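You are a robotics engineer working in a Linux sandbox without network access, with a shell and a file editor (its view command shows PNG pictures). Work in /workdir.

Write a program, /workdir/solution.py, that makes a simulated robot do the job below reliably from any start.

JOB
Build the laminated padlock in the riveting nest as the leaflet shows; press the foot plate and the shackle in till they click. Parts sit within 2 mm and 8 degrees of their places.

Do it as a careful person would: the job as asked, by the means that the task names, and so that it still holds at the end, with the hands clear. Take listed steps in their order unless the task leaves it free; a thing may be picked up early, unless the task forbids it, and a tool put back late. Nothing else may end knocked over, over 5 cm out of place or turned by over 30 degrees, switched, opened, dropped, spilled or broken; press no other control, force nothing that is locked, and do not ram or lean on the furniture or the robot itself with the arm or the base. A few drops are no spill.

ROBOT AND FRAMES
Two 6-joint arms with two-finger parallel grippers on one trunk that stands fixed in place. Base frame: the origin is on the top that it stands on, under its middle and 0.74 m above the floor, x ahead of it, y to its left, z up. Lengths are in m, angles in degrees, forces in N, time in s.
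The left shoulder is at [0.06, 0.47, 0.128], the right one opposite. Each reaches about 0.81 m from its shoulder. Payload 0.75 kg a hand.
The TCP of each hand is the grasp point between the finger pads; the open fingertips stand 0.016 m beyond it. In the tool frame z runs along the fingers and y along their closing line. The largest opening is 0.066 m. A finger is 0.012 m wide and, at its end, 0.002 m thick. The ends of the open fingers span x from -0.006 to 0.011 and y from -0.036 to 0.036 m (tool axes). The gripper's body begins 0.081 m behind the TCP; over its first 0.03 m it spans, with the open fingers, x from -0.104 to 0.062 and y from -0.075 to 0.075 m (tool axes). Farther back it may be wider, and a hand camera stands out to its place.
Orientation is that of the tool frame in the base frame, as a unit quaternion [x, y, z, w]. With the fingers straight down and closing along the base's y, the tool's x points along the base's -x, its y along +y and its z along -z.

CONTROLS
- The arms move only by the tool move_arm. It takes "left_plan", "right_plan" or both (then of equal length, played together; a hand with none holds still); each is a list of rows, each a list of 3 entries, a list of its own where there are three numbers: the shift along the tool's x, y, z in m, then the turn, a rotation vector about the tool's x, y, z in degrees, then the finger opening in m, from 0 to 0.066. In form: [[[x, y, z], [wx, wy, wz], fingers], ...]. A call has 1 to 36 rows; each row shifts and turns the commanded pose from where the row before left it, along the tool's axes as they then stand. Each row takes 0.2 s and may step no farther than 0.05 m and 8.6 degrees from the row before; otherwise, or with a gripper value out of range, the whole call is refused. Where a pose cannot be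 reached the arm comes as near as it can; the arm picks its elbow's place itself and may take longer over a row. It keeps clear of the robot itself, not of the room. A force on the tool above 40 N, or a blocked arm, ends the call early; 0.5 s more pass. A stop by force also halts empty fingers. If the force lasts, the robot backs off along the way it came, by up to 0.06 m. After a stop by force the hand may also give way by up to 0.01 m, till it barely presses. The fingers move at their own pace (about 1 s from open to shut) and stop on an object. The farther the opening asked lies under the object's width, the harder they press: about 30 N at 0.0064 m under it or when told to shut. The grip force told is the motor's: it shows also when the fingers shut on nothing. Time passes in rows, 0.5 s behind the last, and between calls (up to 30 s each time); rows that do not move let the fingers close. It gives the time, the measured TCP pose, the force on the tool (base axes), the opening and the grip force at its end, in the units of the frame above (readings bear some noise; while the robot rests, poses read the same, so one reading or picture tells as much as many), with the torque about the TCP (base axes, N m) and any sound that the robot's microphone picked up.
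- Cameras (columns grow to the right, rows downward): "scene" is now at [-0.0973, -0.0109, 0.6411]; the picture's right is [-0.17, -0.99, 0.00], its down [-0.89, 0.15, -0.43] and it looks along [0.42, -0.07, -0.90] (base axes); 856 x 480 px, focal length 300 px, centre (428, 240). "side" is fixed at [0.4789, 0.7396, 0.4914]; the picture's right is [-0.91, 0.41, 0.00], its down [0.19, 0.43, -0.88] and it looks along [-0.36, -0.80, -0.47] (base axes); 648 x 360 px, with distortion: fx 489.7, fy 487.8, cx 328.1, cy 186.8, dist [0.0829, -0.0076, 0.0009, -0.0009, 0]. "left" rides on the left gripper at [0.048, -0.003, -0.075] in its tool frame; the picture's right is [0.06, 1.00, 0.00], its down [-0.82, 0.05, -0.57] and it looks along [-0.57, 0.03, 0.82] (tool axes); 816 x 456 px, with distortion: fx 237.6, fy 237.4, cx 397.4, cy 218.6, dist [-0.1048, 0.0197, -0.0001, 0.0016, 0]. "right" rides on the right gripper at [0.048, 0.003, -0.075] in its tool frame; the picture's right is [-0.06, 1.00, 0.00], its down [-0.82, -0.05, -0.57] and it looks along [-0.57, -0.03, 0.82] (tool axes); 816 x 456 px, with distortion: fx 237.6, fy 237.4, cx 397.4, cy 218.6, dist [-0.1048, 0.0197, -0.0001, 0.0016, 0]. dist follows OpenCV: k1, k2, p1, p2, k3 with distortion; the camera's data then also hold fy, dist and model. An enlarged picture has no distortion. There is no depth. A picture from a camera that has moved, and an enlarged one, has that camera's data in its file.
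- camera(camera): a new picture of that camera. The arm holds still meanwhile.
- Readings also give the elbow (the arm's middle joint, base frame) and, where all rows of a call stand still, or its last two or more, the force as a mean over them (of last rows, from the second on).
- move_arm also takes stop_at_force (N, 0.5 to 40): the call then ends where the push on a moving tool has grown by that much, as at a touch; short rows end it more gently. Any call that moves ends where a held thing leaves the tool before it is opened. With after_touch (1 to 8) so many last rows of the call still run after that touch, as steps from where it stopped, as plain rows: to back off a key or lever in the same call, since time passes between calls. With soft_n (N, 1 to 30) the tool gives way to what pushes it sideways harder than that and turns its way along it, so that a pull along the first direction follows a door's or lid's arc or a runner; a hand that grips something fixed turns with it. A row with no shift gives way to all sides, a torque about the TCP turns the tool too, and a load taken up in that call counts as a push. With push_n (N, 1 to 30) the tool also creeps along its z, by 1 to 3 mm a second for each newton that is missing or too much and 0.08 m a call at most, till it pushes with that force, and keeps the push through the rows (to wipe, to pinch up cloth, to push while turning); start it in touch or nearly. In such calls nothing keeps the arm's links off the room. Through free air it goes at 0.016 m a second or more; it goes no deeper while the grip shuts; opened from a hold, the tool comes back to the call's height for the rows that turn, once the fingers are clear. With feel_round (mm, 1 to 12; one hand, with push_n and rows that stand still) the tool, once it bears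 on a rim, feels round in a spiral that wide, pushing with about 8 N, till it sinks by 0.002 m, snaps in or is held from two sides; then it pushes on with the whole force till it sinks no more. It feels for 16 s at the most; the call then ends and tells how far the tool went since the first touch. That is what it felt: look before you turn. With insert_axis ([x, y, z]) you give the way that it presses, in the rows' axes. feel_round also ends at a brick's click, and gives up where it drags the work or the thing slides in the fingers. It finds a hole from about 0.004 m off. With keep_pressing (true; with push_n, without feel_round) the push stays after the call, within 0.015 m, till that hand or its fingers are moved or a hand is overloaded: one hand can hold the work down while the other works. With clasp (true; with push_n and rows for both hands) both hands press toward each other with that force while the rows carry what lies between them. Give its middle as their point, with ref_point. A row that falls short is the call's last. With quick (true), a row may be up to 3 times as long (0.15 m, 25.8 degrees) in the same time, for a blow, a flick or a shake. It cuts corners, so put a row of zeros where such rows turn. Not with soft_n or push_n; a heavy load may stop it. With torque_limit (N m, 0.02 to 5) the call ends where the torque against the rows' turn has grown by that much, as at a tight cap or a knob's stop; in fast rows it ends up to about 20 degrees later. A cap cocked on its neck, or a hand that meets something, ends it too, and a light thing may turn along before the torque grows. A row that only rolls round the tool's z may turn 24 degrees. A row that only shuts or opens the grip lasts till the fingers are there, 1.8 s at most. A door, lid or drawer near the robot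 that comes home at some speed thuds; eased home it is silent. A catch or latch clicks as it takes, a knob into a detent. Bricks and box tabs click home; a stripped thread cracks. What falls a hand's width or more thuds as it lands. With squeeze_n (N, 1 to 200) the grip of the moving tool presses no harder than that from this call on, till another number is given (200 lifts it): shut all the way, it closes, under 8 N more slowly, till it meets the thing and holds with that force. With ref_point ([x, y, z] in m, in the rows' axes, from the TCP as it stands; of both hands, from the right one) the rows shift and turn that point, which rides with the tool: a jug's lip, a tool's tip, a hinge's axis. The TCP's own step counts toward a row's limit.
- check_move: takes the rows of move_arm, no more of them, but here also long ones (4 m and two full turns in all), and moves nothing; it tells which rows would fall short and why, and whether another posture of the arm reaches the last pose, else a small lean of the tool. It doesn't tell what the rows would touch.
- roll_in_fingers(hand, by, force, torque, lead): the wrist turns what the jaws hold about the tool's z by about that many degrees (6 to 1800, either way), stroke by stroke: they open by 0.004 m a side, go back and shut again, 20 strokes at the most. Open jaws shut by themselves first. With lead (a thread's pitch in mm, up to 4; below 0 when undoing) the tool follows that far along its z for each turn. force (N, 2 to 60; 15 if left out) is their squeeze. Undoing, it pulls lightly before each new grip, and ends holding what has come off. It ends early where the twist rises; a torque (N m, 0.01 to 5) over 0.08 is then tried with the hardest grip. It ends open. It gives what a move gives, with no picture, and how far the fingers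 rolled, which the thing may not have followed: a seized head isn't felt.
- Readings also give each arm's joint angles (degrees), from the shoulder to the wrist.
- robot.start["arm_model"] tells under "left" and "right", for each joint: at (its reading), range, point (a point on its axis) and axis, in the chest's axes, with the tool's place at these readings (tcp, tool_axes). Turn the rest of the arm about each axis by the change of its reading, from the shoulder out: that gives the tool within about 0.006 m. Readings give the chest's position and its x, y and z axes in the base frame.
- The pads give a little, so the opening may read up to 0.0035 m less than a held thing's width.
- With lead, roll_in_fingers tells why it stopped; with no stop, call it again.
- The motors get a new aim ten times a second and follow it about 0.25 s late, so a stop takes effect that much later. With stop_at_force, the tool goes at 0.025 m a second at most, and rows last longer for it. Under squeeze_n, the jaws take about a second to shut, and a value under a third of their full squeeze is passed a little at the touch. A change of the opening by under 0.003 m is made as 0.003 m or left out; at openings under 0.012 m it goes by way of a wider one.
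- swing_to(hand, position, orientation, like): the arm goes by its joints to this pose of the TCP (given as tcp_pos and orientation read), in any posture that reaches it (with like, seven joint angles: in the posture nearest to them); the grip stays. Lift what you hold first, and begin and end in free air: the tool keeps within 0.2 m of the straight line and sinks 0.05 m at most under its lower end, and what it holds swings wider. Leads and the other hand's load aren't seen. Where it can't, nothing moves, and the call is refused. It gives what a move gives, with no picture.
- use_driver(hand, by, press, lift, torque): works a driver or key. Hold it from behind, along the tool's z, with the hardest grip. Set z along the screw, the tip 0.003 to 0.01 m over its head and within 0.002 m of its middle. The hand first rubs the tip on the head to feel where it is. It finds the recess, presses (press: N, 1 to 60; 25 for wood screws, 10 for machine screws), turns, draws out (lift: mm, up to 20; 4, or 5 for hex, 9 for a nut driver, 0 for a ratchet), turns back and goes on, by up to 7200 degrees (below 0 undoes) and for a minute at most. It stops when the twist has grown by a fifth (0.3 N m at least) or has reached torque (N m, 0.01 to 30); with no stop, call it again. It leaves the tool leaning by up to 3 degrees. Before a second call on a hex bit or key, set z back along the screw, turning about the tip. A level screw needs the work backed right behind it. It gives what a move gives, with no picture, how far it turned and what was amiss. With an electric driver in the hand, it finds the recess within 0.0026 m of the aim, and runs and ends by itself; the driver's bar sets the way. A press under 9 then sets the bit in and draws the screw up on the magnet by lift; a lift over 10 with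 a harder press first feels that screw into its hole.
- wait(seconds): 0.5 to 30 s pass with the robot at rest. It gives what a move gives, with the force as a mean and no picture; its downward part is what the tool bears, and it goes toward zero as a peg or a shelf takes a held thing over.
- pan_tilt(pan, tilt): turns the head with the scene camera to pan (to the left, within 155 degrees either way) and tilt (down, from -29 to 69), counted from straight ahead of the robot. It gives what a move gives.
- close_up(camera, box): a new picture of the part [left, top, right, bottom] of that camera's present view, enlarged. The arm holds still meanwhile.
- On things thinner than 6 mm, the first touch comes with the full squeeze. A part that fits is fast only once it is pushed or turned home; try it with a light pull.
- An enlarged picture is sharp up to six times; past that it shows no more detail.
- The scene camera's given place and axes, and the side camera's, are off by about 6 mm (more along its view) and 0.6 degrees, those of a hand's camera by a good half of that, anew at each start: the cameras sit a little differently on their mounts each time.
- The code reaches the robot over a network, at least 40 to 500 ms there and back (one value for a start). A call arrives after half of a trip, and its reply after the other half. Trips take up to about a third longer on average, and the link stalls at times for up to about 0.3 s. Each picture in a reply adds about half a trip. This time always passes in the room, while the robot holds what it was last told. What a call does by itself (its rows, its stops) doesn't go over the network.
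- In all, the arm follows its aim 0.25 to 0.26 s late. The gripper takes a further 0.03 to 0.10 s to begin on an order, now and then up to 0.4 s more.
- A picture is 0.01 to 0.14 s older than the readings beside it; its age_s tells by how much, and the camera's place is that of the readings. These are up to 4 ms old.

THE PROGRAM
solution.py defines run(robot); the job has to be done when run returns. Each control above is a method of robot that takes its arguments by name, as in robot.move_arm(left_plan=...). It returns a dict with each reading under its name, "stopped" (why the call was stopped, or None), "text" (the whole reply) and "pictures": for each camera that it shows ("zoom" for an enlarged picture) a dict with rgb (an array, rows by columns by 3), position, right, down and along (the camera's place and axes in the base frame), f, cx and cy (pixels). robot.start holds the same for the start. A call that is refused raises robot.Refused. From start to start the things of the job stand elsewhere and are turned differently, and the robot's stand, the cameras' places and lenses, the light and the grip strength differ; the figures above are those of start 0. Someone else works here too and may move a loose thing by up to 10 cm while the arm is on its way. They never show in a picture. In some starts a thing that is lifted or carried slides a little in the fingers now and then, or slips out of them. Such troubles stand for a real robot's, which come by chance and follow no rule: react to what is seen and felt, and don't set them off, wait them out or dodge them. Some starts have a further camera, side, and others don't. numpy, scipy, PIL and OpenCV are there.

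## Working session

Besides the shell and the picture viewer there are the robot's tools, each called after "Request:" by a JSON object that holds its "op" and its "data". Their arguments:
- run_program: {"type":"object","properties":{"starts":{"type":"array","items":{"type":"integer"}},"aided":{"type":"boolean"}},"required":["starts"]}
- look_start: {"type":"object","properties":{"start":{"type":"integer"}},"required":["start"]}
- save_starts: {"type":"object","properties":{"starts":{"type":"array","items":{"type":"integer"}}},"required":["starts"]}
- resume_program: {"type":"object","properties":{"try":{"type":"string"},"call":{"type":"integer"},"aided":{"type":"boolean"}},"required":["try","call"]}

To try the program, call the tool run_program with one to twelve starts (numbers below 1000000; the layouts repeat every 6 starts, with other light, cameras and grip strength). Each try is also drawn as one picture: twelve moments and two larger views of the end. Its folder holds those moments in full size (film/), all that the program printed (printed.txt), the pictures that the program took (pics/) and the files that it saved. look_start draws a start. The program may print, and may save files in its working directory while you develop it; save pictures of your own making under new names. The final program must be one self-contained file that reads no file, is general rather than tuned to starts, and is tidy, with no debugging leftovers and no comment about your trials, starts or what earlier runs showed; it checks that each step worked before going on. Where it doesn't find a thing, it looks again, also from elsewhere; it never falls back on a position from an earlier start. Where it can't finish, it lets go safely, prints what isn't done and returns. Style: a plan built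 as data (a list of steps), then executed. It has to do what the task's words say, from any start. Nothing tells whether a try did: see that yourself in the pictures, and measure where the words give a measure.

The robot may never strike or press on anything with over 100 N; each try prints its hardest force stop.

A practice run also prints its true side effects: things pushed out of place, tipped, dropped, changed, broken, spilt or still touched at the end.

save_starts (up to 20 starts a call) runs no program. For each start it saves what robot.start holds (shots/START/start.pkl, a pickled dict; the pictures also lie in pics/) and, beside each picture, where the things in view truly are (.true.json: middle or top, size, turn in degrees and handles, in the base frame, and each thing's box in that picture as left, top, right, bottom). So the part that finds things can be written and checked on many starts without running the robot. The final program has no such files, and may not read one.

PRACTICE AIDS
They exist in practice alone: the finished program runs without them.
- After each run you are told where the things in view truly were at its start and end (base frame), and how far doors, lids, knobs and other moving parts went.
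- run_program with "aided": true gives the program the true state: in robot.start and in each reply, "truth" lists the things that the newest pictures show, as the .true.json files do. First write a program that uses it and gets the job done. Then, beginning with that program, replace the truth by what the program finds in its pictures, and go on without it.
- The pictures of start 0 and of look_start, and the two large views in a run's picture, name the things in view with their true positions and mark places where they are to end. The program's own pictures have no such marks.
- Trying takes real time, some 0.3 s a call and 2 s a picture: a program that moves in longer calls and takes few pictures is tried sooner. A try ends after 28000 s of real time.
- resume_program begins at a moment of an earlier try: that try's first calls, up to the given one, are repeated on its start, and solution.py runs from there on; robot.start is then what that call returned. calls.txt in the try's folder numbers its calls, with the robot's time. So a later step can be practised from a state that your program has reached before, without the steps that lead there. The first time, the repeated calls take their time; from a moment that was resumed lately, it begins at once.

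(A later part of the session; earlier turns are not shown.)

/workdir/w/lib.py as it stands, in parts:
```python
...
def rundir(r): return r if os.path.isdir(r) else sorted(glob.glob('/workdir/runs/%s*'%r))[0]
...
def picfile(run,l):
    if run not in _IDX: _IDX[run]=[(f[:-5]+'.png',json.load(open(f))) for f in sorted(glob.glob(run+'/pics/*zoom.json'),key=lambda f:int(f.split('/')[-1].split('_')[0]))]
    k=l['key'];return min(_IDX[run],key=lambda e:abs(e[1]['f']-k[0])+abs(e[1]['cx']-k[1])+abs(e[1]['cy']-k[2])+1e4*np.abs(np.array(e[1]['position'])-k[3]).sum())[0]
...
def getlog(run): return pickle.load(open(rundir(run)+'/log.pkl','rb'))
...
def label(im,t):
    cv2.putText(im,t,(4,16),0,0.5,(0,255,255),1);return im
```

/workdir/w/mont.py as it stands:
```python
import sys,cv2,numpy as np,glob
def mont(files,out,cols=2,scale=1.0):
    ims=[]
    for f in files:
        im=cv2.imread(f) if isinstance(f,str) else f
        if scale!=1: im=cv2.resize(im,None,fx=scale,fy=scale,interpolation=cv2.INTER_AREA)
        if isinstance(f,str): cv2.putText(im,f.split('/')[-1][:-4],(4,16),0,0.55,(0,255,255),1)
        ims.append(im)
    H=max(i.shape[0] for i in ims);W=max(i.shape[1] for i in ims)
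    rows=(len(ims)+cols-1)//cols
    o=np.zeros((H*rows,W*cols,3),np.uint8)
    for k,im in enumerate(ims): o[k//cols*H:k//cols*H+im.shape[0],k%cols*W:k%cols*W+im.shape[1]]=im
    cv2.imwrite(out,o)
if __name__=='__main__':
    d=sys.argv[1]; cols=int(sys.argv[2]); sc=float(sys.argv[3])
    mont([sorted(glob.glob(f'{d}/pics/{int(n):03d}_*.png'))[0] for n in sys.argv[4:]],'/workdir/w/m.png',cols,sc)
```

```bash
cd /workdir; cat src/d_arm.py
```

```text
# ---------------------------------------------------------------- the robot

HAND = frame((2.5, 0, 16), (180, 0, 0))     # the hand's frame in the tool's
WIDE = 66.0
BODY = np.array([(x, side * y, z) for x, y in ((-104, 20), (-20, 75), (20, 75), (64, 25))
                 for side in (1, -1) for z in (97, 200)], float)


class Setback(Exception):
    """A step didn't work and may be tried again."""


class Unreachable(Setback):
    """The arm can't take up a pose."""


class NoWay(Setback):
    """None of the known grips can be brought to a part."""


class Blocked(Setback):
    """The hand was stopped in what should be free air."""


class Link:
    """The robot with its latest readings."""

    def __init__(self, robot):
        self.robot, self.state, self.clicks = robot, dict(robot.start), 0

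    def call(self, control, **arguments):
        try:
            reply = getattr(self.robot, control)(**arguments)
        except self.robot.Refused as refusal:
            raise Unreachable(str(refusal)) from None
        self.state.update(reply)
        self.clicks += any(sound in str(reply.get("heard")) for sound in ("snap", "click"))
        return reply

    def close_up(self, camera, lens, points):
        """An enlarged picture that takes in these points of the camera's frame."""
        matrix = np.array([[lens["f"], 0, lens["cx"]], [0, lens.get("fy", lens["f"]), lens["cy"]], [0, 0, 1]])
        bent = np.array(lens.get("dist", np.zeros(5)), float)
        pixels = cv2.projectPoints(points, np.zeros(3), np.zeros(3), matrix, bent)[0][:, 0]
        size = np.array(lens["rgb"].shape[1::-1], float) - 1
        half = size / 2 * np.clip((np.ptp(pixels, axis=0) / size).max(), 1 / 6, 0.95)
        middle = np.clip((pixels.min(axis=0) + pixels.max(axis=0)) / 2, half, size - half)
        box = np.maximum(np.r_[middle - half, middle + half], 0).tolist()
        return self.call("close_up", camera=camera, box=box)["pictures"]["zoom"]


def camera_pose(picture):
    return from_axes(np.c_[picture["right"], picture["down"], picture["along"]],
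                     1000 * np.array(picture["position"]))


class Chain:
    """Where an arm's six joints put its hand."""
    JOINTS = [0, 1, 3, 4, 5, 6]

    def __init__(self, model, chest):
        self.home = np.array(model["at"])[self.JOINTS]
        self.low, self.high = np.array(model["range"])[self.JOINTS].T
        self.points = 1000 * (np.array(model["point"])[self.JOINTS] + chest)
        self.axes = unit(np.array(model["axis"])[self.JOINTS])
        self.hand = from_axes(np.array(model["tool_axes"]).T, 1000 * (np.array(model["tcp"]) + chest)) @ HAND

    def pose_and_rates(self, angles):
        pose, axes, points = np.eye(4), [], []
        for axis, point, turn in zip(self.axes, self.points, angles - self.home):
            axes.append(pose[:3, :3] @ axis)
            points.append(carry(pose, point))
            joint = frame(turn=axis * turn)
            joint[:3, 3] = point - joint[:3, :3] @ point
            pose = pose @ joint
        pose = pose @ self.hand
        return pose, np.c_[np.radians(np.cross(axes, pose[:3, 3] - points)), axes].T

    def pose(self, angles):
        return self.pose_and_rates(angles)[0]

    def solve(self, goal, angles):
        for _ in range(40):
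            pose, rates = self.pose_and_rates(angles)
            step = np.linalg.solve(rates.T @ rates + 1e-4 * np.eye(6), rates.T @ gap(pose, goal))
            angles = angles + step / max(1, np.abs(step).max() / 20)
            if np.abs(step).max() < 1e-4:
                break
        return angles

    def permits(self, angles):
        """Whether all joints are well within their stops, with the wrist bent."""
        return np.all((angles > self.low + 4) & (angles < self.high - 4)) and angles[4] > 15

    def polar(self, pose):
        """Bearing and distance of a pose, seen from the shoulder."""
        x, y = pose[:2, 3] - self.points[0, :2]
        return np.degrees(np.arctan2(y, x)), np.hypot(x, y)


class Arm:
    """One arm with its camera.

    Its joints sag, and stick till their aim is some way ahead of them. The arm keeps track of
    both, and of what its readings are off by, so that moves are given as true poses.
    """
    STILL = np.array([0.03, 0.04, 0.06, 0.15, 0.1, 0.15])       # smaller joint moves are left out
    RUN_UP = np.array([0.7, -1.3, -1.3, 0, 0, 1.5])             # enough to get every joint sliding
    DOUBT = np.array([2, 0.7, 0.7, 3, 3, 3, 1, 1, 1.5, 0.6, 0.6, 0.6, 6, 6, 4])

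    def __init__(self, link, name):
        self.link, self.name, self.side = link, name, 1 if name == "left" else -1
        self.chain = Chain(link.state["arm_model"][name], np.array(link.state["chest position"]))
        self.lens = link.state["pictures"][name]
        self.mount = inverse(self.reading()) @ camera_pose(self.lens)
        self.error = np.zeros(15)       # of the six joints, the hand's pose and the shoulder's place
        self.sightings = []
        self.lead = np.zeros((2, 6))    # what each joint needs beyond the rule, going down and going up
        self.opening, self.gripped = WIDE, 0.0      # the opening asked for, and the width of what it holds
        self.aim = self.aim_for(self.angles(), np.zeros(6))
        self.origin = self.angles()     # where its last swing began

    def reading(self):
        state = self.link.state
        return from_axes(Rotation.from_quat(state[self.name + "_orientation"]).as_matrix(),
                         1000 * np.array(state[self.name + "_tcp_pos"])) @ HAND

    def angles(self):
        return self.chain.solve(self.reading(), np.array(self.link.state[self.name + "_joint angles"])[Chain.JOINTS])

    def width(self):
        return 1000 * self.link.state[self.name + "_opening"]

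    def pose(self, angles=None):
        joints, shift, turn, shoulder = np.split(self.error, [6, 9, 12])
        angles = self.angles() if angles is None else angles
        return frame(shoulder) @ self.chain.pose(angles + joints) @ frame(shift, turn)

    def solve(self, goal):
        """The joint readings that bring the hand to a pose."""
        joints, shift, turn, shoulder = np.split(self.error, [6, 9, 12])
        bearing = self.chain.polar(goal)[0]
        waist, roll = np.sign(self.chain.axes[[0, 5], 2]) * (bearing, wrap(yaw_of(goal) - bearing - 180))
        goal = frame(-shoulder) @ goal @ inverse(frame(shift, turn))
        return self.chain.solve(goal, np.array([waist, 10, 100, 0, 70, roll])) - joints

    def reaches(self, goal):
        angles = self.solve(goal)
        return self.chain.permits(angles) and np.abs(gap(self.pose(angles), goal)).max() < 0.1

    def learn(self, seen, truly, spread):
        """Takes in that what it sees at one pose truly stands at another, within this spread."""
        self.sightings.append((self.angles(), inverse(self.pose()) @ seen, truly, np.array(spread, float)))
        for _ in range(3):
            rows, misses = [np.diag(1 / self.DOUBT)], [-self.error / self.DOUBT]
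            for angles, from_hand, place, allowed in self.sightings:
                hand = self.pose(angles)
                rates = np.c_[self.chain.pose_and_rates(angles + self.error[:6])[1],
                              np.kron(np.eye(2), hand[:3, :3]), np.eye(6, 3)]
                rates[:3] += np.radians(np.cross(rates[3:].T, hand[:3, :3] @ from_hand[:3, 3])).T
                miss = gap(hand @ from_hand, place)
                weight = 1 / np.sqrt(allowed ** 2 + (miss / 2) ** 2)
                rows.append(rates * weight[:, None])
                misses.append(miss * weight)
            self.error = self.error + np.linalg.lstsq(np.vstack(rows), np.hstack(misses), rcond=None)[0]

    def aim_for(self, angles, sense):
        """The aim that brings each joint to its angle going up (1) or down (-1), or holds it there (0)."""
        sag = -self.chain.pose_and_rates(angles)[1][2] * (0, 0.125, 0.09, 0, 0, 0)
        slack = np.array([0.17, 0.05, 0.05, 0.12, 0.15, 0.2]) + 0.6 * np.abs(sag)
        return angles - sag + sense * slack + ((1 - sense) * self.lead[0] + (1 + sense) * self.lead[1]) / 2

    def swing(self, aim):
        if np.any((aim < self.chain.low) | (aim > self.chain.high)):
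            raise Unreachable("a joint would pass its stop")
        tool, self.origin = self.chain.pose(aim) @ inverse(HAND), self.angles()
        stopped = self.link.call("swing_to", hand=self.name, position=(tool[:3, 3] / 1000).tolist(),
                                 orientation=Rotation.from_matrix(tool[:3, :3]).as_quat().tolist(),
                                 like=np.insert(aim, 2, 0).tolist())["stopped"]
        self.aim = self.angles() if stopped else aim
        if self.gripped and self.width() < max(self.gripped - 2, 0.3):
            self.grip(0)
            if not self.gripped:
                raise Setback("it slipped out of the fingers")
        return stopped

    def trail(self):
        """Places that the hand passed over in its last swing, backward from where it is."""
        count = 1 + round(np.hypot(*gap(self.pose(), self.pose(self.origin))[:2]) / 90)
        return tuple(self.pose(angles)[:2, 3] for angles in np.linspace(self.angles(), self.origin, count))

    def go(self, angles, free=True):
        """Brings the joints to these readings. In free air it learns from how far they miss."""
        way = angles - self.angles()
        sense = np.sign(way) * (np.abs(way) > self.STILL)
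        stopped = self.swing(self.aim_for(angles, sense))
        if free and stopped:
            raise Blocked("the hand was stopped on its way")
        if free:
            miss = np.clip(angles - self.angles(), -0.5, 0.5) * (np.abs(way) > 0.3)
            self.lead = np.clip(self.lead + 0.4 * miss * np.array([sense < 0, sense > 0]), -0.55, 0.55)

    def move(self, goal, free=True):
        self.go(self.solve(goal), free)

    def rest(self):
        """Takes the strain off all joints where they stand."""
        self.swing(self.aim_for(self.angles(), np.zeros(6)))

    def land(self, goal, within):
        """Comes down to a pose with a run-up, till it is within these distances along the hand's axes or held up."""
        angles = self.solve(goal)
        rates, run_up = self.chain.pose_and_rates(angles)[1], self.RUN_UP.copy()
        run_up[3:5] = -np.linalg.solve(rates[:2, 3:5], rates[:2] @ run_up)
        run_up *= max(1.0, 11 / max(rates[2] @ run_up, 4))
        for _ in range(4):
            self.go(angles + run_up)
            self.go(angles)
            miss = twist(inverse(goal) @ self.pose())[:3]
            if np.all(np.abs(miss) < within) or miss[2] > 4.5:
                break
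        return miss

    def lowered(self, angles, by):
        """The readings with the hand that much lower by the shoulder alone."""
        return angles - np.eye(6)[1] * by / self.chain.pose_and_rates(angles)[1][2, 1]

    def rise(self, by):
        """Moves straight up, or by the shoulder alone where the hand can't keep its lean."""
        goal = raised(self.pose(), by)
        self.go(self.solve(goal) if self.reaches(goal) else self.lowered(self.angles(), -by), free=False)

    def sink(self, by):
        """Moves down by the shoulder alone, which keeps the hand on its way better than all joints do."""
        self.swing(self.aim_for(self.lowered(self.angles(), by), np.eye(6)[1] * np.sign(by)))

    def shake(self, radius):
        """Runs the fingertips twice round a small level circle."""
        middle, aims = self.angles(), []
        rates = np.linalg.norm(self.chain.pose_and_rates(middle)[1][:2], axis=0) + 1e-6
        for k in range(17):
            way = np.array([np.cos(k * np.pi / 4), 0, 0, 0, np.sin(k * np.pi / 4), 0]) * (k < 16)
            aims.append(self.aim_for(middle + way * radius / rates, way))
        tools = [self.chain.pose(aim) for aim in [self.aim, *aims]]
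        self.rows([twist(HAND @ inverse(before) @ after @ inverse(HAND)) for before, after in zip(tools, tools[1:])])
        self.aim = aims[-1]

    def rows(self, steps, **options):
        """Plays shifts and turns, given in the tool's axes."""
        plan = [[(step[:3] / 1000).tolist(), step[3:].tolist(), self.opening / 1000] for step in steps]
        self.link.call("move_arm", **{self.name + "_plan": plan}, **options)

    def grip(self, opening, **options):
        self.opening = float(np.clip(opening, 0, WIDE))
        self.rows(np.zeros((1, 6)), **options)
        self.gripped = self.width() if opening == 0 and self.width() > 0.3 else 0.0

    def look(self, points):
        """A close-up of points given in the base frame."""
        picture = self.link.close_up(self.name, self.lens, carry(inverse(self.pose() @ self.mount), points))
        return View(picture, self.pose() @ self.mount,
                    [carry(self.pose(), finger(self.width(), side, 0.7)) for side in (1, -1)])

    def find_fingers(self):
        """Measures where the camera sits from how it sees the open fingers."""
        shape, hand = fingers(self.width()), self.pose()
        view = self.look(carry(hand, corners((-15, -45, -5), (10, 45, 20))))
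        view.solids = []
        rough = ranked(view.search(shape, hand @ upright(z=z), 13, [0], 0.5)[0] for z in range(-16, 17, 2))
        match = best_of(view.fit(shape, found.pose, (2, 2, 2, 0.7, 0.7, 0.7), tries=12) for found in rough[:6])
        if match.score < 0.85:
            raise Setback("the camera doesn't make out the fingers")
        self.mount = inverse(match.pose) @ view.camera
```

```bash
cd /workdir; sed -n 1,60p w/lib.py; ls runs/055_start83/film | head -20
```

```text
import sys,glob,json,pickle,os
sys.path.insert(0,'/workdir/w')
from mont import mont
from plot import plot
for f in sorted(glob.glob('/workdir/src/[a-e]_*.py')): exec(compile(open(f).read(),f,'exec'))
np.set_printoptions(precision=2,suppress=True,linewidth=200)
def loadpic(f,camera=None,solids=()):
    d=json.load(open(f[:-4]+'.json'));d['rgb']=cv2.imread(f)[:,:,::-1].copy();v=View(d,camera_pose(d) if camera is None else camera,solids);v.file=f
    return v
def rundir(r): return r if os.path.isdir(r) else sorted(glob.glob('/workdir/runs/%s*'%r))[0]
_IDX={}
def picfile(run,l):
    if run not in _IDX: _IDX[run]=[(f[:-5]+'.png',json.load(open(f))) for f in sorted(glob.glob(run+'/pics/*zoom.json'),key=lambda f:int(f.split('/')[-1].split('_')[0]))]
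    k=l['key'];return min(_IDX[run],key=lambda e:abs(e[1]['f']-k[0])+abs(e[1]['cx']-k[1])+abs(e[1]['cy']-k[2])+1e4*np.abs(np.array(e[1]['position'])-k[3]).sum())[0]
def viewof(run,l): return loadpic(picfile(run,l),l['camera'],l['sol'])
def getlog(run): return pickle.load(open(rundir(run)+'/log.pkl','rb'))
def px(v,P): return v.pixels(carry(inverse(v.camera),P))
def draw(v,shape,pose,im=None,col=(0,0,255),up=1):
    if im is None: im=cv2.resize(v.rgb[:,:,::-1].copy(),None,fx=up,fy=up,interpolation=cv2.INTER_CUBIC)
    c=inverse(v.camera)@pose;P=carry(c,shape.seen_from(inverse(c)[:3,3])[0]);P=P[~hidden(P,v.hulls(()))]
    for u in (v.pixels(P)+.5)*up-.5: cv2.circle(im,(int(round(u[0]*16)),int(round(u[1]*16))),14,col,-1,cv2.LINE_AA,4)
    return im
def crop(v,im,shape,pose,size=400,up=1,margin=2):
    u=px(v,carry(pose,shape.box(margin)))*up;c=(u.min(0)+u.max(0))/2;h=(u.max(0)-u.min(0)).max()/2
    M=np.array([[size/2/h,0,size/2-c[0]*size/2/h],[0,size/2/h,size/2-c[1]*size/2/h]])
    return cv2.warpAffine(im,M,(size,size),flags=cv2.INTER_AREA if h>size/2 else cv2.INTER_LINEAR)
def label(im,t):
    cv2.putText(im,t,(4,16),0,0.5,(0,255,255),1);return im
00_0s.png
01_74s.png
02_136s.png
03_234s.png
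04_356s.png
05_543s.png
06_825s.png
07_1018s.png
08_1160s.png
09_1487s.png
10_1877s.png
11_2103s.png
```

```bash
cd /workdir/w; cat > t83.py <<'EOF'
from lib import *
run=rundir('055_start83');L=getlog(run)['log']
ims=[]
seen=set()
for l in L:
    if 'key' in l and 590<=l['n']<=800 and l['n'] not in seen and l['n'] in (594,644,648,651,655,678,779,783,795):
        seen.add(l['n']);f=picfile(run,l);im=cv2.imread(f);im=cv2.resize(im,(544,304));ims.append(label(im,str(l['n'])+' '+f.split('/')[-1]))
mont(ims,'/workdir/w/m.png',3)
EOF
python3 t83.py
```

```text
(no output)
```

View /workdir/w/m.png

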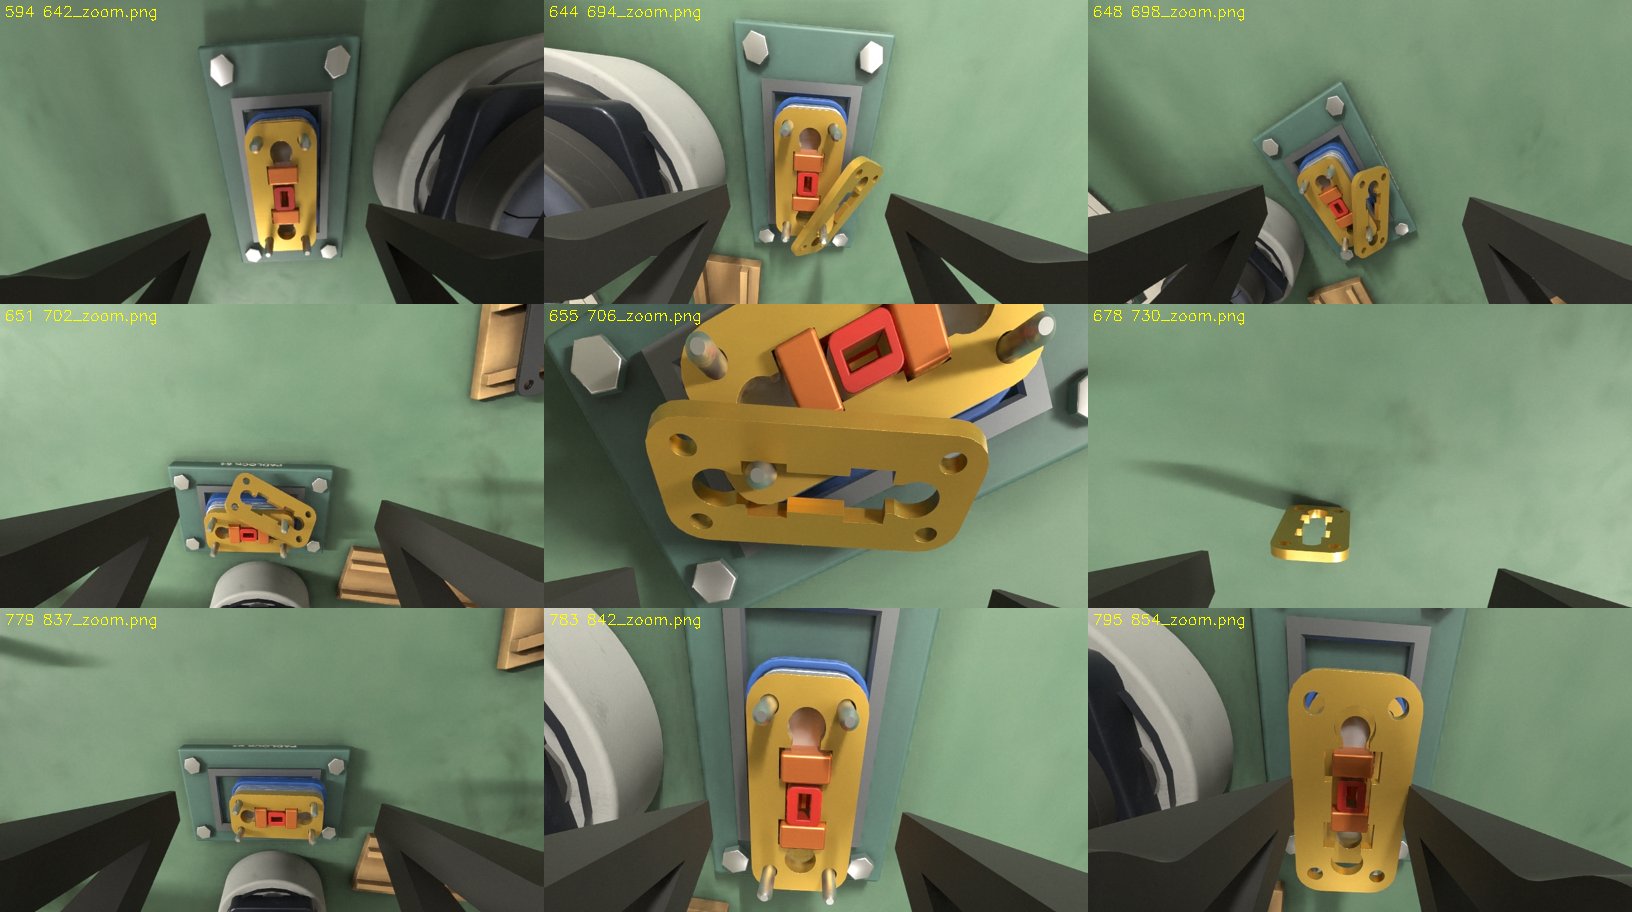

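```bash
cd /workdir; cat src/[a-e]_*.py > solution.py; python3 -c "import ast;ast.parse(open('solution.py').read())"; sed -n 1,140p solution.py; grep -nE "open\(|pickle|print\(|trace|debug|start ?[0-9]" solution.py; python3 -m pyflakes solution.py 2>&1 | head
```

```text
"""Builds the laminated padlock in the riveting nest.

Lengths are in mm and angles in degrees. A pose is a 4 x 4 matrix. A part's frame lies in
the middle of its underside, with z up and x along the lock. A hand's frame lies between
its fingertips, with z up the fingers, x toward its camera and y along the closing line.
"""
from collections import Counter
from contextlib import suppress
from dataclasses import dataclass, replace
from functools import cached_property
from itertools import product

import cv2
import numpy as np
from scipy.spatial import ConvexHull
from scipy.spatial.transform import Rotation


# ---------------------------------------------------------------- geometry

def frame(place=(0, 0, 0), turn=(0, 0, 0)):
    """The pose with this place and this rotation vector."""
    pose = np.eye(4)
    pose[:3, :3] = cv2.Rodrigues(np.radians(np.array(turn, float)))[0]
    pose[:3, 3] = place
    return pose


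def upright(x=0.0, y=0.0, z=0.0, yaw=0.0):
    return frame((x, y, z), (0, 0, yaw))


def from_axes(axes, place):
    pose = frame(place)
    pose[:3, :3] = Rotation.from_matrix(axes).as_matrix()
    return pose


def inverse(pose):
    return np.linalg.inv(pose)


def carry(pose, points):
    return np.asarray(points, float) @ pose[:3, :3].T + pose[:3, 3]


def twist(pose):
    """Place and rotation vector of a pose, as six numbers."""
    return np.r_[pose[:3, 3], Rotation.from_matrix(pose[:3, :3]).as_rotvec(degrees=True)]


def gap(pose, goal):
    """Shift and turn from one pose to another, in the axes that both are given in."""
    return np.r_[goal[:3, 3] - pose[:3, 3], twist(goal @ inverse(pose))[3:]]


def yaw_of(pose):
    return np.degrees(np.arctan2(pose[1, 0], pose[0, 0]))


def tilt_of(pose):
    return np.degrees(np.arccos(np.clip(pose[2, 2], -1, 1)))


def levelled(pose, z=None):
    return upright(pose[0, 3], pose[1, 3], pose[2, 3] if z is None else z, yaw_of(pose))


def raised(pose, by):
    return upright(z=by) @ pose


def lowest(pose, points):
    return carry(pose, points)[:, 2].min()


def at_height(pose, eye, z):
    """The pose moved along the line of sight to another height."""
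    return frame((pose[:3, 3] - eye) * (z - pose[2, 3]) / (pose[2, 3] - eye[2])) @ pose


def facing(pose, yaw):
    """The pose or its half turn, whichever is nearer to a yaw. Every part is the same both ways."""
    return pose @ upright(yaw=180) if abs(wrap(yaw_of(pose) - yaw)) > 90 else pose


def wrap(angle, period=360):
    return (angle + period / 2) % period - period / 2


def unit(vectors):
    return vectors / (np.linalg.norm(vectors, axis=-1, keepdims=True) + 1e-12)


def corners(low, high):
    return np.array([(x, y, z) for x in (low[0], high[0]) for y in (low[1], high[1])
                     for z in (low[2], high[2])], float)


def slab(a, b, z):
    """Points all over a level rectangle with half sides a and b."""
    return np.array([(x, y, z) for x in np.linspace(-a, a, int(a / 2) + 2) for y in np.linspace(-b, b, int(b / 2) + 2)])


def block(a, b, low, high):
    """Points all over the top of a block, and its lower corners."""
    return np.vstack([slab(a, b, high), corners((-a, -b, low), (a, b, low))])


def column(x, y, *tiers):
    """Points round an upright stack of cylinders, each given by its radius and its heights."""
    return np.array([(x + r * np.cos(a), y + r * np.sin(a), z) for r, low, high in tiers
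                     for z in np.arange(low, high + 1, 15) for a in np.arange(0, 2 * np.pi, 6 / r)])


def hull(points):
    """The faces of the convex solid with these corners."""
    return ConvexHull(points).equations


def outside(points, faces):
    """Roughly how far points lie outside a solid."""
    return (points @ faces[:, :3].T + faces[:, 3]).max(axis=1)


def hidden(points, hulls):
    """Which points lie behind one of these solids, seen from the origin."""
    out = np.zeros(len(points), bool)
    for faces in hulls:
        rate = 1e-12 - points @ faces[:, :3].T
        cross = 1 - faces[:, 3] / rate
        enter = np.where(rate < 0, cross, 0).max(axis=1)
        out |= enter < np.where(rate > 0, cross, 1).min(axis=1)
    return out


# ---------------------------------------------------------------- what the things look like
# An edge sample is a row: point (3), direction (3), normal of the face that has to look at
# the camera (3), radius (1; not zero for the outline of a round bar along that direction).

1114:                print(f"{step}: {trouble}")
1660:            print(f"Gave up at: {failed}. Not done:", ", ".join(map(str, PLAN[number:-1])))
1662:    print("The padlock is built.")
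python3.13: No module named pyflakes
```

```bash
cd /workdir; cat src/b_shapes.py src/c_vision.py
```

```text
# ---------------------------------------------------------------- what the things look like
# An edge sample is a row: point (3), direction (3), normal of the face that has to look at
# the camera (3), radius (1; not zero for the outline of a round bar along that direction).

def outline(a, b, r=0.0, x=0.0, y=0.0, step=1.0):
    """Points and directions round a rounded rectangle with half sides a and b."""
    arc = np.linspace(0, np.pi / 2, 16)
    ring = np.vstack([np.c_[x + sx * (a - r) + r * np.cos(arc + k * np.pi / 2),
                            y + sy * (b - r) + r * np.sin(arc + k * np.pi / 2)]
                      for k, (sx, sy) in enumerate([(1, 1), (-1, 1), (-1, -1), (1, -1)])])
    legs = np.roll(ring, -1, axis=0) - ring
    run = np.r_[0, np.cumsum(np.linalg.norm(legs, axis=1))]
    count = 4 * max(3, round(run[-1] / step / 4))
    at = (np.arange(count) + 0.5) * run[-1] / count
    leg = np.searchsorted(run, at) - 1
    along = unit(legs[leg])
    return ring[leg] + along * (at - run[leg])[:, None], along


def depth_in(points, a, b, r=0.0, x=0.0, y=0.0):
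    over = np.abs(points - (x, y)) - (a - r, b - r)
    return r - np.linalg.norm(np.maximum(over, 0), axis=1) - np.minimum(over.max(axis=1), 0)


def rim(z, *boxes, step=1.0, out=0.0, up=1.0):
    """The level edge round the union of rounded rectangles, on a face that looks out and up by so much."""
    rows = []
    for box in boxes:
        points, along = outline(*box, step=step)
        free = np.all([depth_in(points, *other) < 0.01 for other in boxes], axis=0)
        flat = np.zeros(len(points))
        normal = np.c_[out * along[:, 1], -out * along[:, 0], flat + up]
        rows.append(np.c_[points, flat + z, along, flat, normal, flat][free])
    return np.vstack(rows)


def prism(low, high, *boxes, step):
    """The level edges of a block, for an eye above it or somewhat below."""
    return np.vstack([rim(z, *boxes, step=step, out=out, up=up)
                      for z, out, up in ((high, 0, 1), (high, 0.4, -0.9), (low, 1, 0), (low, -0.4, -0.9))])


def disc(r, x=0.0, y=0.0):
    return r, r, r, x, y


def bar(path, r, normal=(0, 0, 0)):
    """Both outlines of a round bar; with a normal, of the quarter that faces that way."""
    along = unit(np.gradient(path, axis=0))
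    return np.vstack([np.c_[path, along, np.tile(np.r_[normal, side * r], (len(path), 1))]
                      for side in (1, -1)])


def uprights(a, b, r, low, high, step=1.0, quarter=True):
    """Upright bars in the four corners of a rounded rectangle."""
    z = np.arange(low + step / 2, high, step)
    return np.vstack([bar(np.c_[0 * z + sx * (a - r), 0 * z + sy * (b - r), z], r,
                          quarter * unit(np.array([sx, sy, 0.0])))
                      for sx in (1, -1) for sy in (1, -1)])


@dataclass
class Shape:
    size: tuple         # length along the lock, width, height
    level: float        # height of its plainest face
    colour: str
    spots: list         # points that show its colour
    edges: np.ndarray

    @property
    def large(self):
        return self.size[0] > 30

    @cached_property
    def skin(self):
        """Points all over it."""
        a, b, _ = self.size
        return np.vstack([self.edges[:, :3], block(a / 2 - 2, b / 2 - 2, 0, self.level)])

    @cached_property
    def stems(self):
        """Points inside its round bars, which show its colour from any side."""
        return list(self.edges[self.edges[:, 9] > 0, :3])

    def place(self, pose):
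        """Where on the bench it is at a pose."""
        return carry(pose, (0, 0, self.level))[:2]

    def box(self, margin=0.0):
        a, b, h = self.size
        return corners((-a / 2 - margin, -b / 2 - margin, 0), (a / 2 + margin, b / 2 + margin, h))

    def seen_from(self, eye):
        """Points and directions of the edges that face an eye."""
        points, along, normal, radius = np.split(self.edges, [3, 6, 9], axis=1)
        sight = (eye - points) / np.linalg.norm(eye)
        across = unit(np.cross(along, sight))
        facing = np.where(radius[:, 0] == 0, (normal * sight).sum(axis=1) > 0.15,
                          (normal * across * np.sign(radius)).sum(axis=1)
                          >= 0.7 * np.linalg.norm(normal, axis=1))
        return (points + radius * across)[facing], along[facing]


def mirrored(*points):
    return [(sx * x, sy * y, z) for x, y, z in points for sx in (1, -1) for sy in (1, -1)]


BLANK = (32, 16, 8)
RIVETS = [(x, y) for x in (25, -25) for y in (10, -10)]
BORE = [disc(7.4), (2.5, 10)]
POCKETS = [(7, 5.2), (20, 3.9), (4.2, 7.2, 0, 10.4), (4.2, 7.2, 0, -10.4), disc(5.1, 20), disc(5.1, -20)]
LEG_HOLES = [disc(5.1, 20), disc(5.1, -20)]


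def plate(colour, cutouts):
    """A plate's top face, which tells nothing when it is seen from a low angle."""
    holes = [disc(2.57, *at) for at in RIVETS]
    return Shape((64, 32, 4), 4, colour, mirrored((8, 13, 4), (17, 11, 4), (28.5, 3, 4)), np.vstack(
        [rim(4, BLANK, step=1.5, up=0.35), rim(4, *cutouts, up=0.35), rim(4, *holes, up=0.35)]))


def rivets(low):
    return np.vstack([rim(43.4, *[disc(1.15, *at) for at in RIVETS]),
                      uprights(27.25, 12.25, 2.25, low, 41, step=3, quarter=False)])


class Bow(Shape):
    """The shackle: a bent round bar from some height up, with plain edges about it."""

    def __init__(self, size, level, colour, spots, edges, low, r=4.75, bend=47.5):
        super().__init__(size, level, colour, spots, edges)
        arc, leg = np.radians(np.arange(2, 180, 4)), np.arange(low, bend, 3.0)
        self.r, self.path = r, np.vstack([np.c_[0 * leg + 20, 0 * leg, leg],
                                          np.c_[20 * np.cos(arc), 0 * arc, bend + 20 * np.sin(arc)],
                                          np.c_[0 * leg - 20, 0 * leg, leg][::-1]])
        outward = np.cross((0, -1, 0), -unit(np.gradient(self.path, axis=0)))
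        around = np.radians(np.arange(0, 360, 4))[:, None, None]
        self.normals = np.cos(around) * outward + np.sin(around) * np.array([0, 1, 0])
        self.skin = np.vstack([edges[:, :3], *(self.path + r * self.normals[::11])])

    def seen_from(self, eye):
        skin = self.path + self.r * self.normals
        sight = unit(eye - skin)
        grazed = np.abs((sight * self.normals).sum(axis=2)) < 0.035
        points, along = (np.vstack(pair) for pair in zip(
            super().seen_from(eye), (skin[grazed], np.cross(self.normals, sight)[grazed])))
        passes = np.linalg.norm(np.cross(self.path - points[:, None], unit(eye - points)[:, None]), axis=2)
        free = passes.min(axis=1) > self.r - 0.15
        return points[free], along[free]


CORE = [disc(6.9), (2, 9.5)]
SHAPES = {
    "nest": Shape((122, 74, 19), 19, "dark", mirrored((20, 22.5, 19), (38.5, 10, 19)), np.vstack(
        [rim(19, (41, 25), step=2), rim(19, (36, 20), step=2),
         rim(18.7, *[disc(5.5, x, y) for x in (52, -52) for y in (27, -27)], step=2)])),
    "bumper": Shape((69, 37, 12), 12, "blue", mirrored((15, 4, 2.5), (20, 17.4, 12)), np.vstack(
        [rim(12, (34.5, 18.5, 10.5), step=1.5), rim(12, (32.55, 16.55, 8.6), step=1.5), rim(2.5, disc(7)),
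         rim(0, (34.5, 18.5, 10.5), step=1.5, up=-0.35), rim(0, disc(7), up=-0.35)])),
    "foot plate": Shape((64, 32, 43.4), 4, "grey", mirrored((4, 4, 4), (12, 10, 4), (18, 3, 4)),
                        np.vstack([rim(4, BLANK), rim(0, BLANK, up=-1), rivets(7),
                                   *(rim(z, BLANK, step=2, out=0.6, up=-0.7) for z in (0, 4))])),
    "bore plate": plate("grey", BORE),
    "latch plate": plate("gold", POCKETS),
    "shackle plate": plate("grey", LEG_HOLES),
    "core": Shape((14, 19, 21), 16, "gold", mirrored((1, 4, 13), (4, 3, 13)), np.vstack(
        [prism(0.8, 15.7, *CORE, step=0.6), uprights(2, 9.5, 0.05, 1, 15, step=0.8),
         prism(16, 20, (3.75, 1.5), step=0.8), uprights(3.75, 1.5, 0.05, 16, 20, step=0.6)])),
    "cam": Shape((12, 10, 11), 11, "red", mirrored((2, 3.2, 9), (4.5, 1, 9)), np.vstack(
        [prism(0.1, 10.9, (5.9, 4.9, 1.9), step=0.5), rim(11, (4, 1.75), step=0.5),
         uprights(6, 5, 2, 1, 10, step=0.6)])),
    "dog": Shape((8, 14, 11), 11, "orange", mirrored((2, 2, 9), (2, 5, 9)), np.vstack(
        [prism(0.2, 10.8, (3.8, 6.8, 0.5), step=0.5), uprights(4, 7, 0.7, 1, 10, step=0.6)])),
    "shackle": Bow((50, 10, 72), 50, "any", [(0, 0, 72)], rim(3.3, disc(4.75, 20), disc(4.75, -20), step=0.4), 10),
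    "stand": Bow((110, 50, 72), 18, "wood", mirrored((42, 15, 18), (5, 18, 18)), rim(18, (55, 25), step=1.5), 19),
}


def finger(opening, side, margin=0.0):
    """Corners of one finger in the hand's frame."""
    inner = opening / 2 - 0.15
    return np.array([(x + np.sign(x) * margin, side * (inner + y), z)
                     for z, xs, ys in ((-margin, (-5, 5), (-margin, 1.7 + margin)),
                                       (60, (-26.6, 16.4), (6 - margin, 28.7 + margin)))
                     for x in xs for y in ys])


def fingers(opening):
    """The edges of both fingers that their camera sees against the background."""
    rows = []
    for side in (1, -1):
        c = finger(opening, side)
        for start, end, share, count in ((c[0], c[2], 1, 14), (c[0], c[4], 0.45, 24), (c[3], c[7], 0.4, 24)):
            points = start + np.linspace(0.1, 0.9, count)[:, None] * share * (end - start)
            rows.append(np.c_[points, np.tile(np.r_[unit(end - start), 0, 0, 1, 0], (count, 1))])
    spots = [(0, side * (opening / 2 + 3), 12) for side in (1, -1)]
    return Shape((24, opening + 20, 20), 0, "dark", spots, np.vstack(rows))


# ---------------------------------------------------------------- finding a shape in a picture

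# Scores of a thing that may be there, is there, shows well, needs no second try.
FAINT, SEEN, PLAIN, SURE = 0.33, 0.55, 0.7, 0.78
HUES = {"blue": (218, 25, 0.4), "red": (0, 10, 0.42), "orange": (23, 10, 0.57),    # hue, its spread, strength
        "gold": (46, 14, 0.4), "wood": (33, 12, 0.35)}


def colour_match(rgb, colour):
    """How well pixels agree with a colour's name, from 0 to 1."""
    hue, strength, light = cv2.split(cv2.cvtColor(rgb.astype(np.float32), cv2.COLOR_RGB2HSV))
    if colour in HUES:
        middle, spread, least = HUES[colour]
        glare = np.clip((light - 205) / 40, 0, 1)
        return (np.exp(-0.5 * (wrap(hue - middle) / (spread + 8 * glare)) ** 4)
                * np.clip(1 + 7 * (strength - least + 0.2 * glare), 0, 1))
    if colour == "any":
        return np.ones_like(hue)
    return np.clip(2 - 7 * strength, 0, 1)


@dataclass
class Match:
    pose: np.ndarray
    score: float        # share of its edges that are there


def best_of(matches):
    return max(matches, key=lambda match: match.score)


def ranked(matches):
    return sorted(matches, key=lambda match: -match.score)


class View:
    """An undistorted picture with its camera's pose. Solids, given by their corners, hide parts of it."""

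    def __init__(self, picture, camera, solids=()):
        self.rgb, self.camera, self.solids = np.ascontiguousarray(picture["rgb"]), camera, solids
        self.focal, self.centre = picture["f"], np.array([picture["cx"], picture["cy"]], float)
        self.strict = False     # whether a thing has to be mostly in sight, and a small one to fill its outline
        level = max(float(np.median(self.rgb)), 30.0)
        self.tone = cv2.GaussianBlur(np.sqrt(self.rgb.astype(np.float32) * (90 / level) + 6), (0, 0), 0.8)

    def hulls(self, solids):
        return [hull(carry(inverse(self.camera), solid)) for solid in [*self.solids, *solids]]

    def pixels(self, points):
        """Where points of the camera's frame show."""
        return points[..., :2] / points[..., 2:] * self.focal + self.centre

    def inside(self, pixels):
        return np.all((pixels > 2) & (pixels < np.array(self.rgb.shape[1::-1]) - 3), axis=-1)

    @staticmethod
    def sample(image, pixels):
        return cv2.remap(image, pixels.astype(np.float32), None, cv2.INTER_LINEAR,
                         borderMode=cv2.BORDER_REPLICATE)

    def search(self, shape, guess, reach, yaws, cell, solids=(), count=1):
        """The best placings of a shape when a guess is shifted on the level and turned by these yaws."""
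        level = upright(*carry(guess, (0, 0, shape.level)), yaw_of(guess))
        ahead_of_lens = inverse(self.camera) @ level
        eye = inverse(ahead_of_lens)[:3, 3]

        def flatten(points):
            return (eye - (points - eye) * eye[2] / (points[:, 2:] - eye[2]))[:, :2] / cell

        stencils, turns = [], [upright(yaw=yaw) @ inverse(level) @ guess for yaw in yaws]
        for turn in turns:
            points, along = shape.seen_from(carry(inverse(turn), eye))
            at, ahead = flatten(carry(turn, points)), flatten(carry(turn, points + 0.1 * along))
            normal = (unit(ahead - at) @ (1j, -1)) ** 2
            stencils.append((np.rint(at).astype(int), normal, np.rint(flatten(carry(turn, shape.spots))).astype(int)))
        pad = max(np.abs(np.vstack([at, spots])).max() for at, _, spots in stencils) + 1
        steps = np.ceil(np.broadcast_to(reach, 2) / cell).astype(int)
        x, y = np.meshgrid(*[np.arange(-half, half + 1) * cell for half in steps + pad])
        plane = carry(ahead_of_lens, np.dstack([x, y, 0 * x]))
        pixels = self.pixels(plane)
        blur = 0.4 * cell * self.focal / ahead_of_lens[2, 3]
        tone = self.sample(cv2.GaussianBlur(self.tone, (0, 0), blur) if blur > 0.8 else self.tone, pixels)
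        slope = ((np.gradient(tone, axis=1) + 1j * np.gradient(tone, axis=0)) ** 2).sum(axis=2)
        shown = self.inside(pixels) & ~hidden(plane.reshape(-1, 3), self.hulls(solids)).reshape(x.shape)
        slope *= shown / (np.abs(slope) + 0.06)
        field = cv2.GaussianBlur(np.dstack([slope.real, slope.imag]).astype(np.float32), (0, 0), 0.8)
        tint = np.where(shown, colour_match(self.sample(self.rgb, pixels), shape.colour), 0.5)
        scores, (across, along) = [], 2 * steps + 1
        for at, normal, spots in stencils:
            stencil = np.zeros((2 * pad + 1, 2 * pad + 1, 2), np.float32)
            np.add.at(stencil, (at[:, 1] + pad, at[:, 0] + pad), np.c_[normal.real, normal.imag] / max(len(at), 60))
            colour = np.mean([tint[v:v + along, u:u + across] for u, v in spots + pad], axis=0)
            scores.append(cv2.matchTemplate(field, stencil, cv2.TM_CCORR) * (0.4 + 0.6 * colour))
        scores, found = np.array(scores), []
        apart = int(min(shape.size[:2]) / 2 / cell)
        for _ in range(count):
            k, v, u = np.unravel_index(np.argmax(scores), scores.shape)
            found.append(Match(level @ upright(*((u, v) - steps) * cell) @ turns[k], float(scores[k, v, u])))
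            scores[:, max(v - apart, 0):v + apart + 1, max(u - apart, 0):u + apart + 1] = 0
        return found

    def edge_offsets(self, pixels, normals, reach):
        """Distance along each normal to the likeliest edge, and how plain that edge is."""
        steps = np.arange(-reach - 1, reach + 2)
        line = pixels[:, None] + normals[:, None] * steps[:, None]
        tone = sum(self.sample(self.tone, line + k * normals[:, None, ::-1] * (1, -1)) for k in (-2, 0, 2))
        slope = np.linalg.norm(tone[:, 2:] - tone[:, :-2], axis=2) / 6
        before, here, after = slope[:, :-2], slope[:, 1:-1], slope[:, 2:]
        peaks = np.sqrt(here) * (here > before) * (here >= after)
        best = np.argmax(peaks * np.exp(-0.5 * (steps[2:-2] / (0.6 * reach)) ** 2), axis=1)
        a, b, c, peak = (values[np.arange(len(best)), best] for values in (before, here, after, peaks))
        offset = steps[2:-2][best] + np.clip(0.5 * (a - c) / np.minimum(a - 2 * b + c, -1e-6), -0.5, 0.5)
        return offset, (peak > 0) * b ** 2 / (b ** 2 + 0.1 ** 2)

    def fit(self, shape, guess, spread, solids=(), tries=24):
        """The best fit of a shape's edges near a guess.

        spread tells how far the guess may be off: three lengths and three angles in its own frame.
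        """
        guess, hulls = inverse(self.camera) @ guess, self.hulls(solids)
        dice, middle = np.random.default_rng(0), np.array([0, 0, shape.level])
        ray = unit(inverse(guess)[:3, 3] - middle)
        best = Match(guess, 0.0)
        for k in range(tries):
            chance = dice.normal(size=6) * spread * (0.7 if k else 0)
            start = guess @ frame(middle + ray * chance[2] + np.r_[np.clip(chance[:2], -0.6, 0.6), 0], chance[3:])
            match = self.refine(shape, start @ frame(-middle), guess, spread, (2.5, 1.2, 0.7)[k % 3], hulls)
            best = best_of([best, match])
        return Match(self.camera @ best.pose, best.score)

    def locate(self, shape, guesses, spread, reach, turn, solids=()):
        """Fits a shape at the first guess, and searches ever more widely round all of them while that is poor."""
        yaws, cell = np.arange(-turn, turn + 1, 3), 1.0 if shape.large else 0.6
        match = self.fit(shape, guesses[0], spread, solids)
        for group in (guesses[:1], guesses[1:]):
            if match.score < SURE:
                rough = ranked(self.search(shape, guess, reach, yaws, cell, solids)[0] for guess in group)
                match = best_of([match, *(self.fit(shape, found.pose, spread, solids) for found in rough[:4])])
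        twins = [other for other in SHAPES.values()
                 if other is not shape and (other.size, other.colour) == (shape.size, shape.colour)]
        if any(self.fit(twin, match.pose, spread, solids, tries=3).score > match.score + 0.03 for twin in twins):
            match.score /= 2
        return self.vetted(shape, match)

    def sweep(self, shape, place, reach, tilt, heights):
        """The likeliest poses of a shape that lies tilted by so much near a place, on something so high."""
        yaws, cell = (np.arange(0, 360, 6), 1.5) if shape.large else (np.arange(0, 360, 15), 1.0)
        rough, ways = [], np.linspace(0, 180, max(1, round(12 * np.sin(np.radians(tilt)))), endpoint=False)
        for way, z in product(ways, heights):
            tipped = frame(turn=(0, tilt, 0)) @ upright(yaw=way)
            guess = upright(*place - shape.place(tipped), z - lowest(tipped, shape.skin)) @ tipped
            rough += self.search(shape, guess, reach, yaws, cell, count=3)
        return [self.vetted(shape, self.fit(shape, found.pose, (5, 5, 5, 7, 7, 7), tries=12))
                for found in ranked(rough)[:8]]

    def confirm(self, shape, match, other):
        """A match from another view, fitted in this one, with the mean of both scores."""
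        guesses = [at_height(match.pose, other.camera[:3, 3], match.pose[2, 3] + rise) for rise in (0, 4, -4, 8, -8)]
        again = self.locate(shape, guesses, (3, 3, 3, 4, 4, 4), 5, 3)
        return Match(again.pose, (match.score + again.score) / 2)

    def vetted(self, shape, match):
        """The match, marked down if the shape doesn't have its own colour there."""
        pose = inverse(self.camera) @ match.pose
        if self.strict and not shape.large and match.score > 0:
            around = np.ones(self.rgb.shape[:2], np.uint8)
            cv2.fillConvexPoly(around, cv2.convexHull(self.pixels(carry(pose, shape.skin)).round().astype(np.int32)), 0)
            away = cv2.distanceTransform(around, cv2.DIST_L2, 3) * pose[2, 3] / self.focal
            tints = colour_match(self.rgb, shape.colour)
            within, beyond = (tints[region].sum() / (region.sum() + 1) for region in (away == 0, abs(away - 1.6) < 0.9))
            tint = within - 2 * beyond - 0.1
        else:
            spots = shape.stems if self.strict and shape.stems else shape.spots
            tint = colour_match(self.sample(self.rgb, self.pixels(carry(pose, spots))[None]), shape.colour).mean()
        return Match(match.pose, match.score * float(np.clip(0.5 + tint, 0, 1)))

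    def refine(self, shape, pose, guess, spread, slack, hulls):
        """Draws a shape's edges onto those within slack of them. Poses are in the camera's frame."""
        stiffness = np.diag(1 / np.array(spread, float) ** 2)
        scale = self.focal / pose[2, 3]
        for reach in np.rint(np.geomspace(max(slack * scale, 4), 3, 7)).astype(int):
            points, along = shape.seen_from(inverse(pose)[:3, 3])
            seen = carry(pose, points)
            keep = self.inside(self.pixels(seen)) & ~hidden(seen, hulls)
            if keep.sum() < 16:
                return Match(guess, 0.0)
            points, along = points[keep], along[keep]
            pixels = self.pixels(seen[keep])
            normals = unit(self.pixels(carry(pose, points + 0.01 * along)) - pixels)[:, ::-1] * (1, -1)
            offset, plain = self.edge_offsets(pixels, normals, reach)
            targets = pixels + normals * offset[:, None]
            for _ in range(3):
                seen = carry(pose, points)
                miss = ((targets - self.pixels(seen)) * normals).sum(axis=1)
                pull = np.c_[normals, -(normals * seen[:, :2]).sum(axis=1) / seen[:, 2]]
                pull = (pull * self.focal / seen[:, 2:]) @ pose[:3, :3]
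                jacobian = np.c_[pull, np.radians(np.cross(points, pull))]
                noise = max(reach / 3, 0.1 * scale)
                weight = plain / (1 + (miss / noise) ** 2) ** 2 / (3 * noise) ** 2
                step = np.linalg.solve(jacobian.T @ (jacobian * weight[:, None]) + stiffness,
                                       jacobian.T @ (weight * miss) - stiffness @ twist(inverse(guess) @ pose))
                pose = pose @ frame(step[:3], step[3:])
        strain = np.sum((twist(inverse(guess) @ pose) / spread) ** 2)
        there = np.sum(plain * np.exp(-(miss / max(1.3, 0.25 * scale)) ** 2))
        return Match(pose, float(there / max(keep.sum(), 0.65 * self.strict * len(keep)) - 0.003 * strain))
```

```bash
cd /workdir; cp solution.py old/solution_056_clean.py
```

```text
(no output)
```

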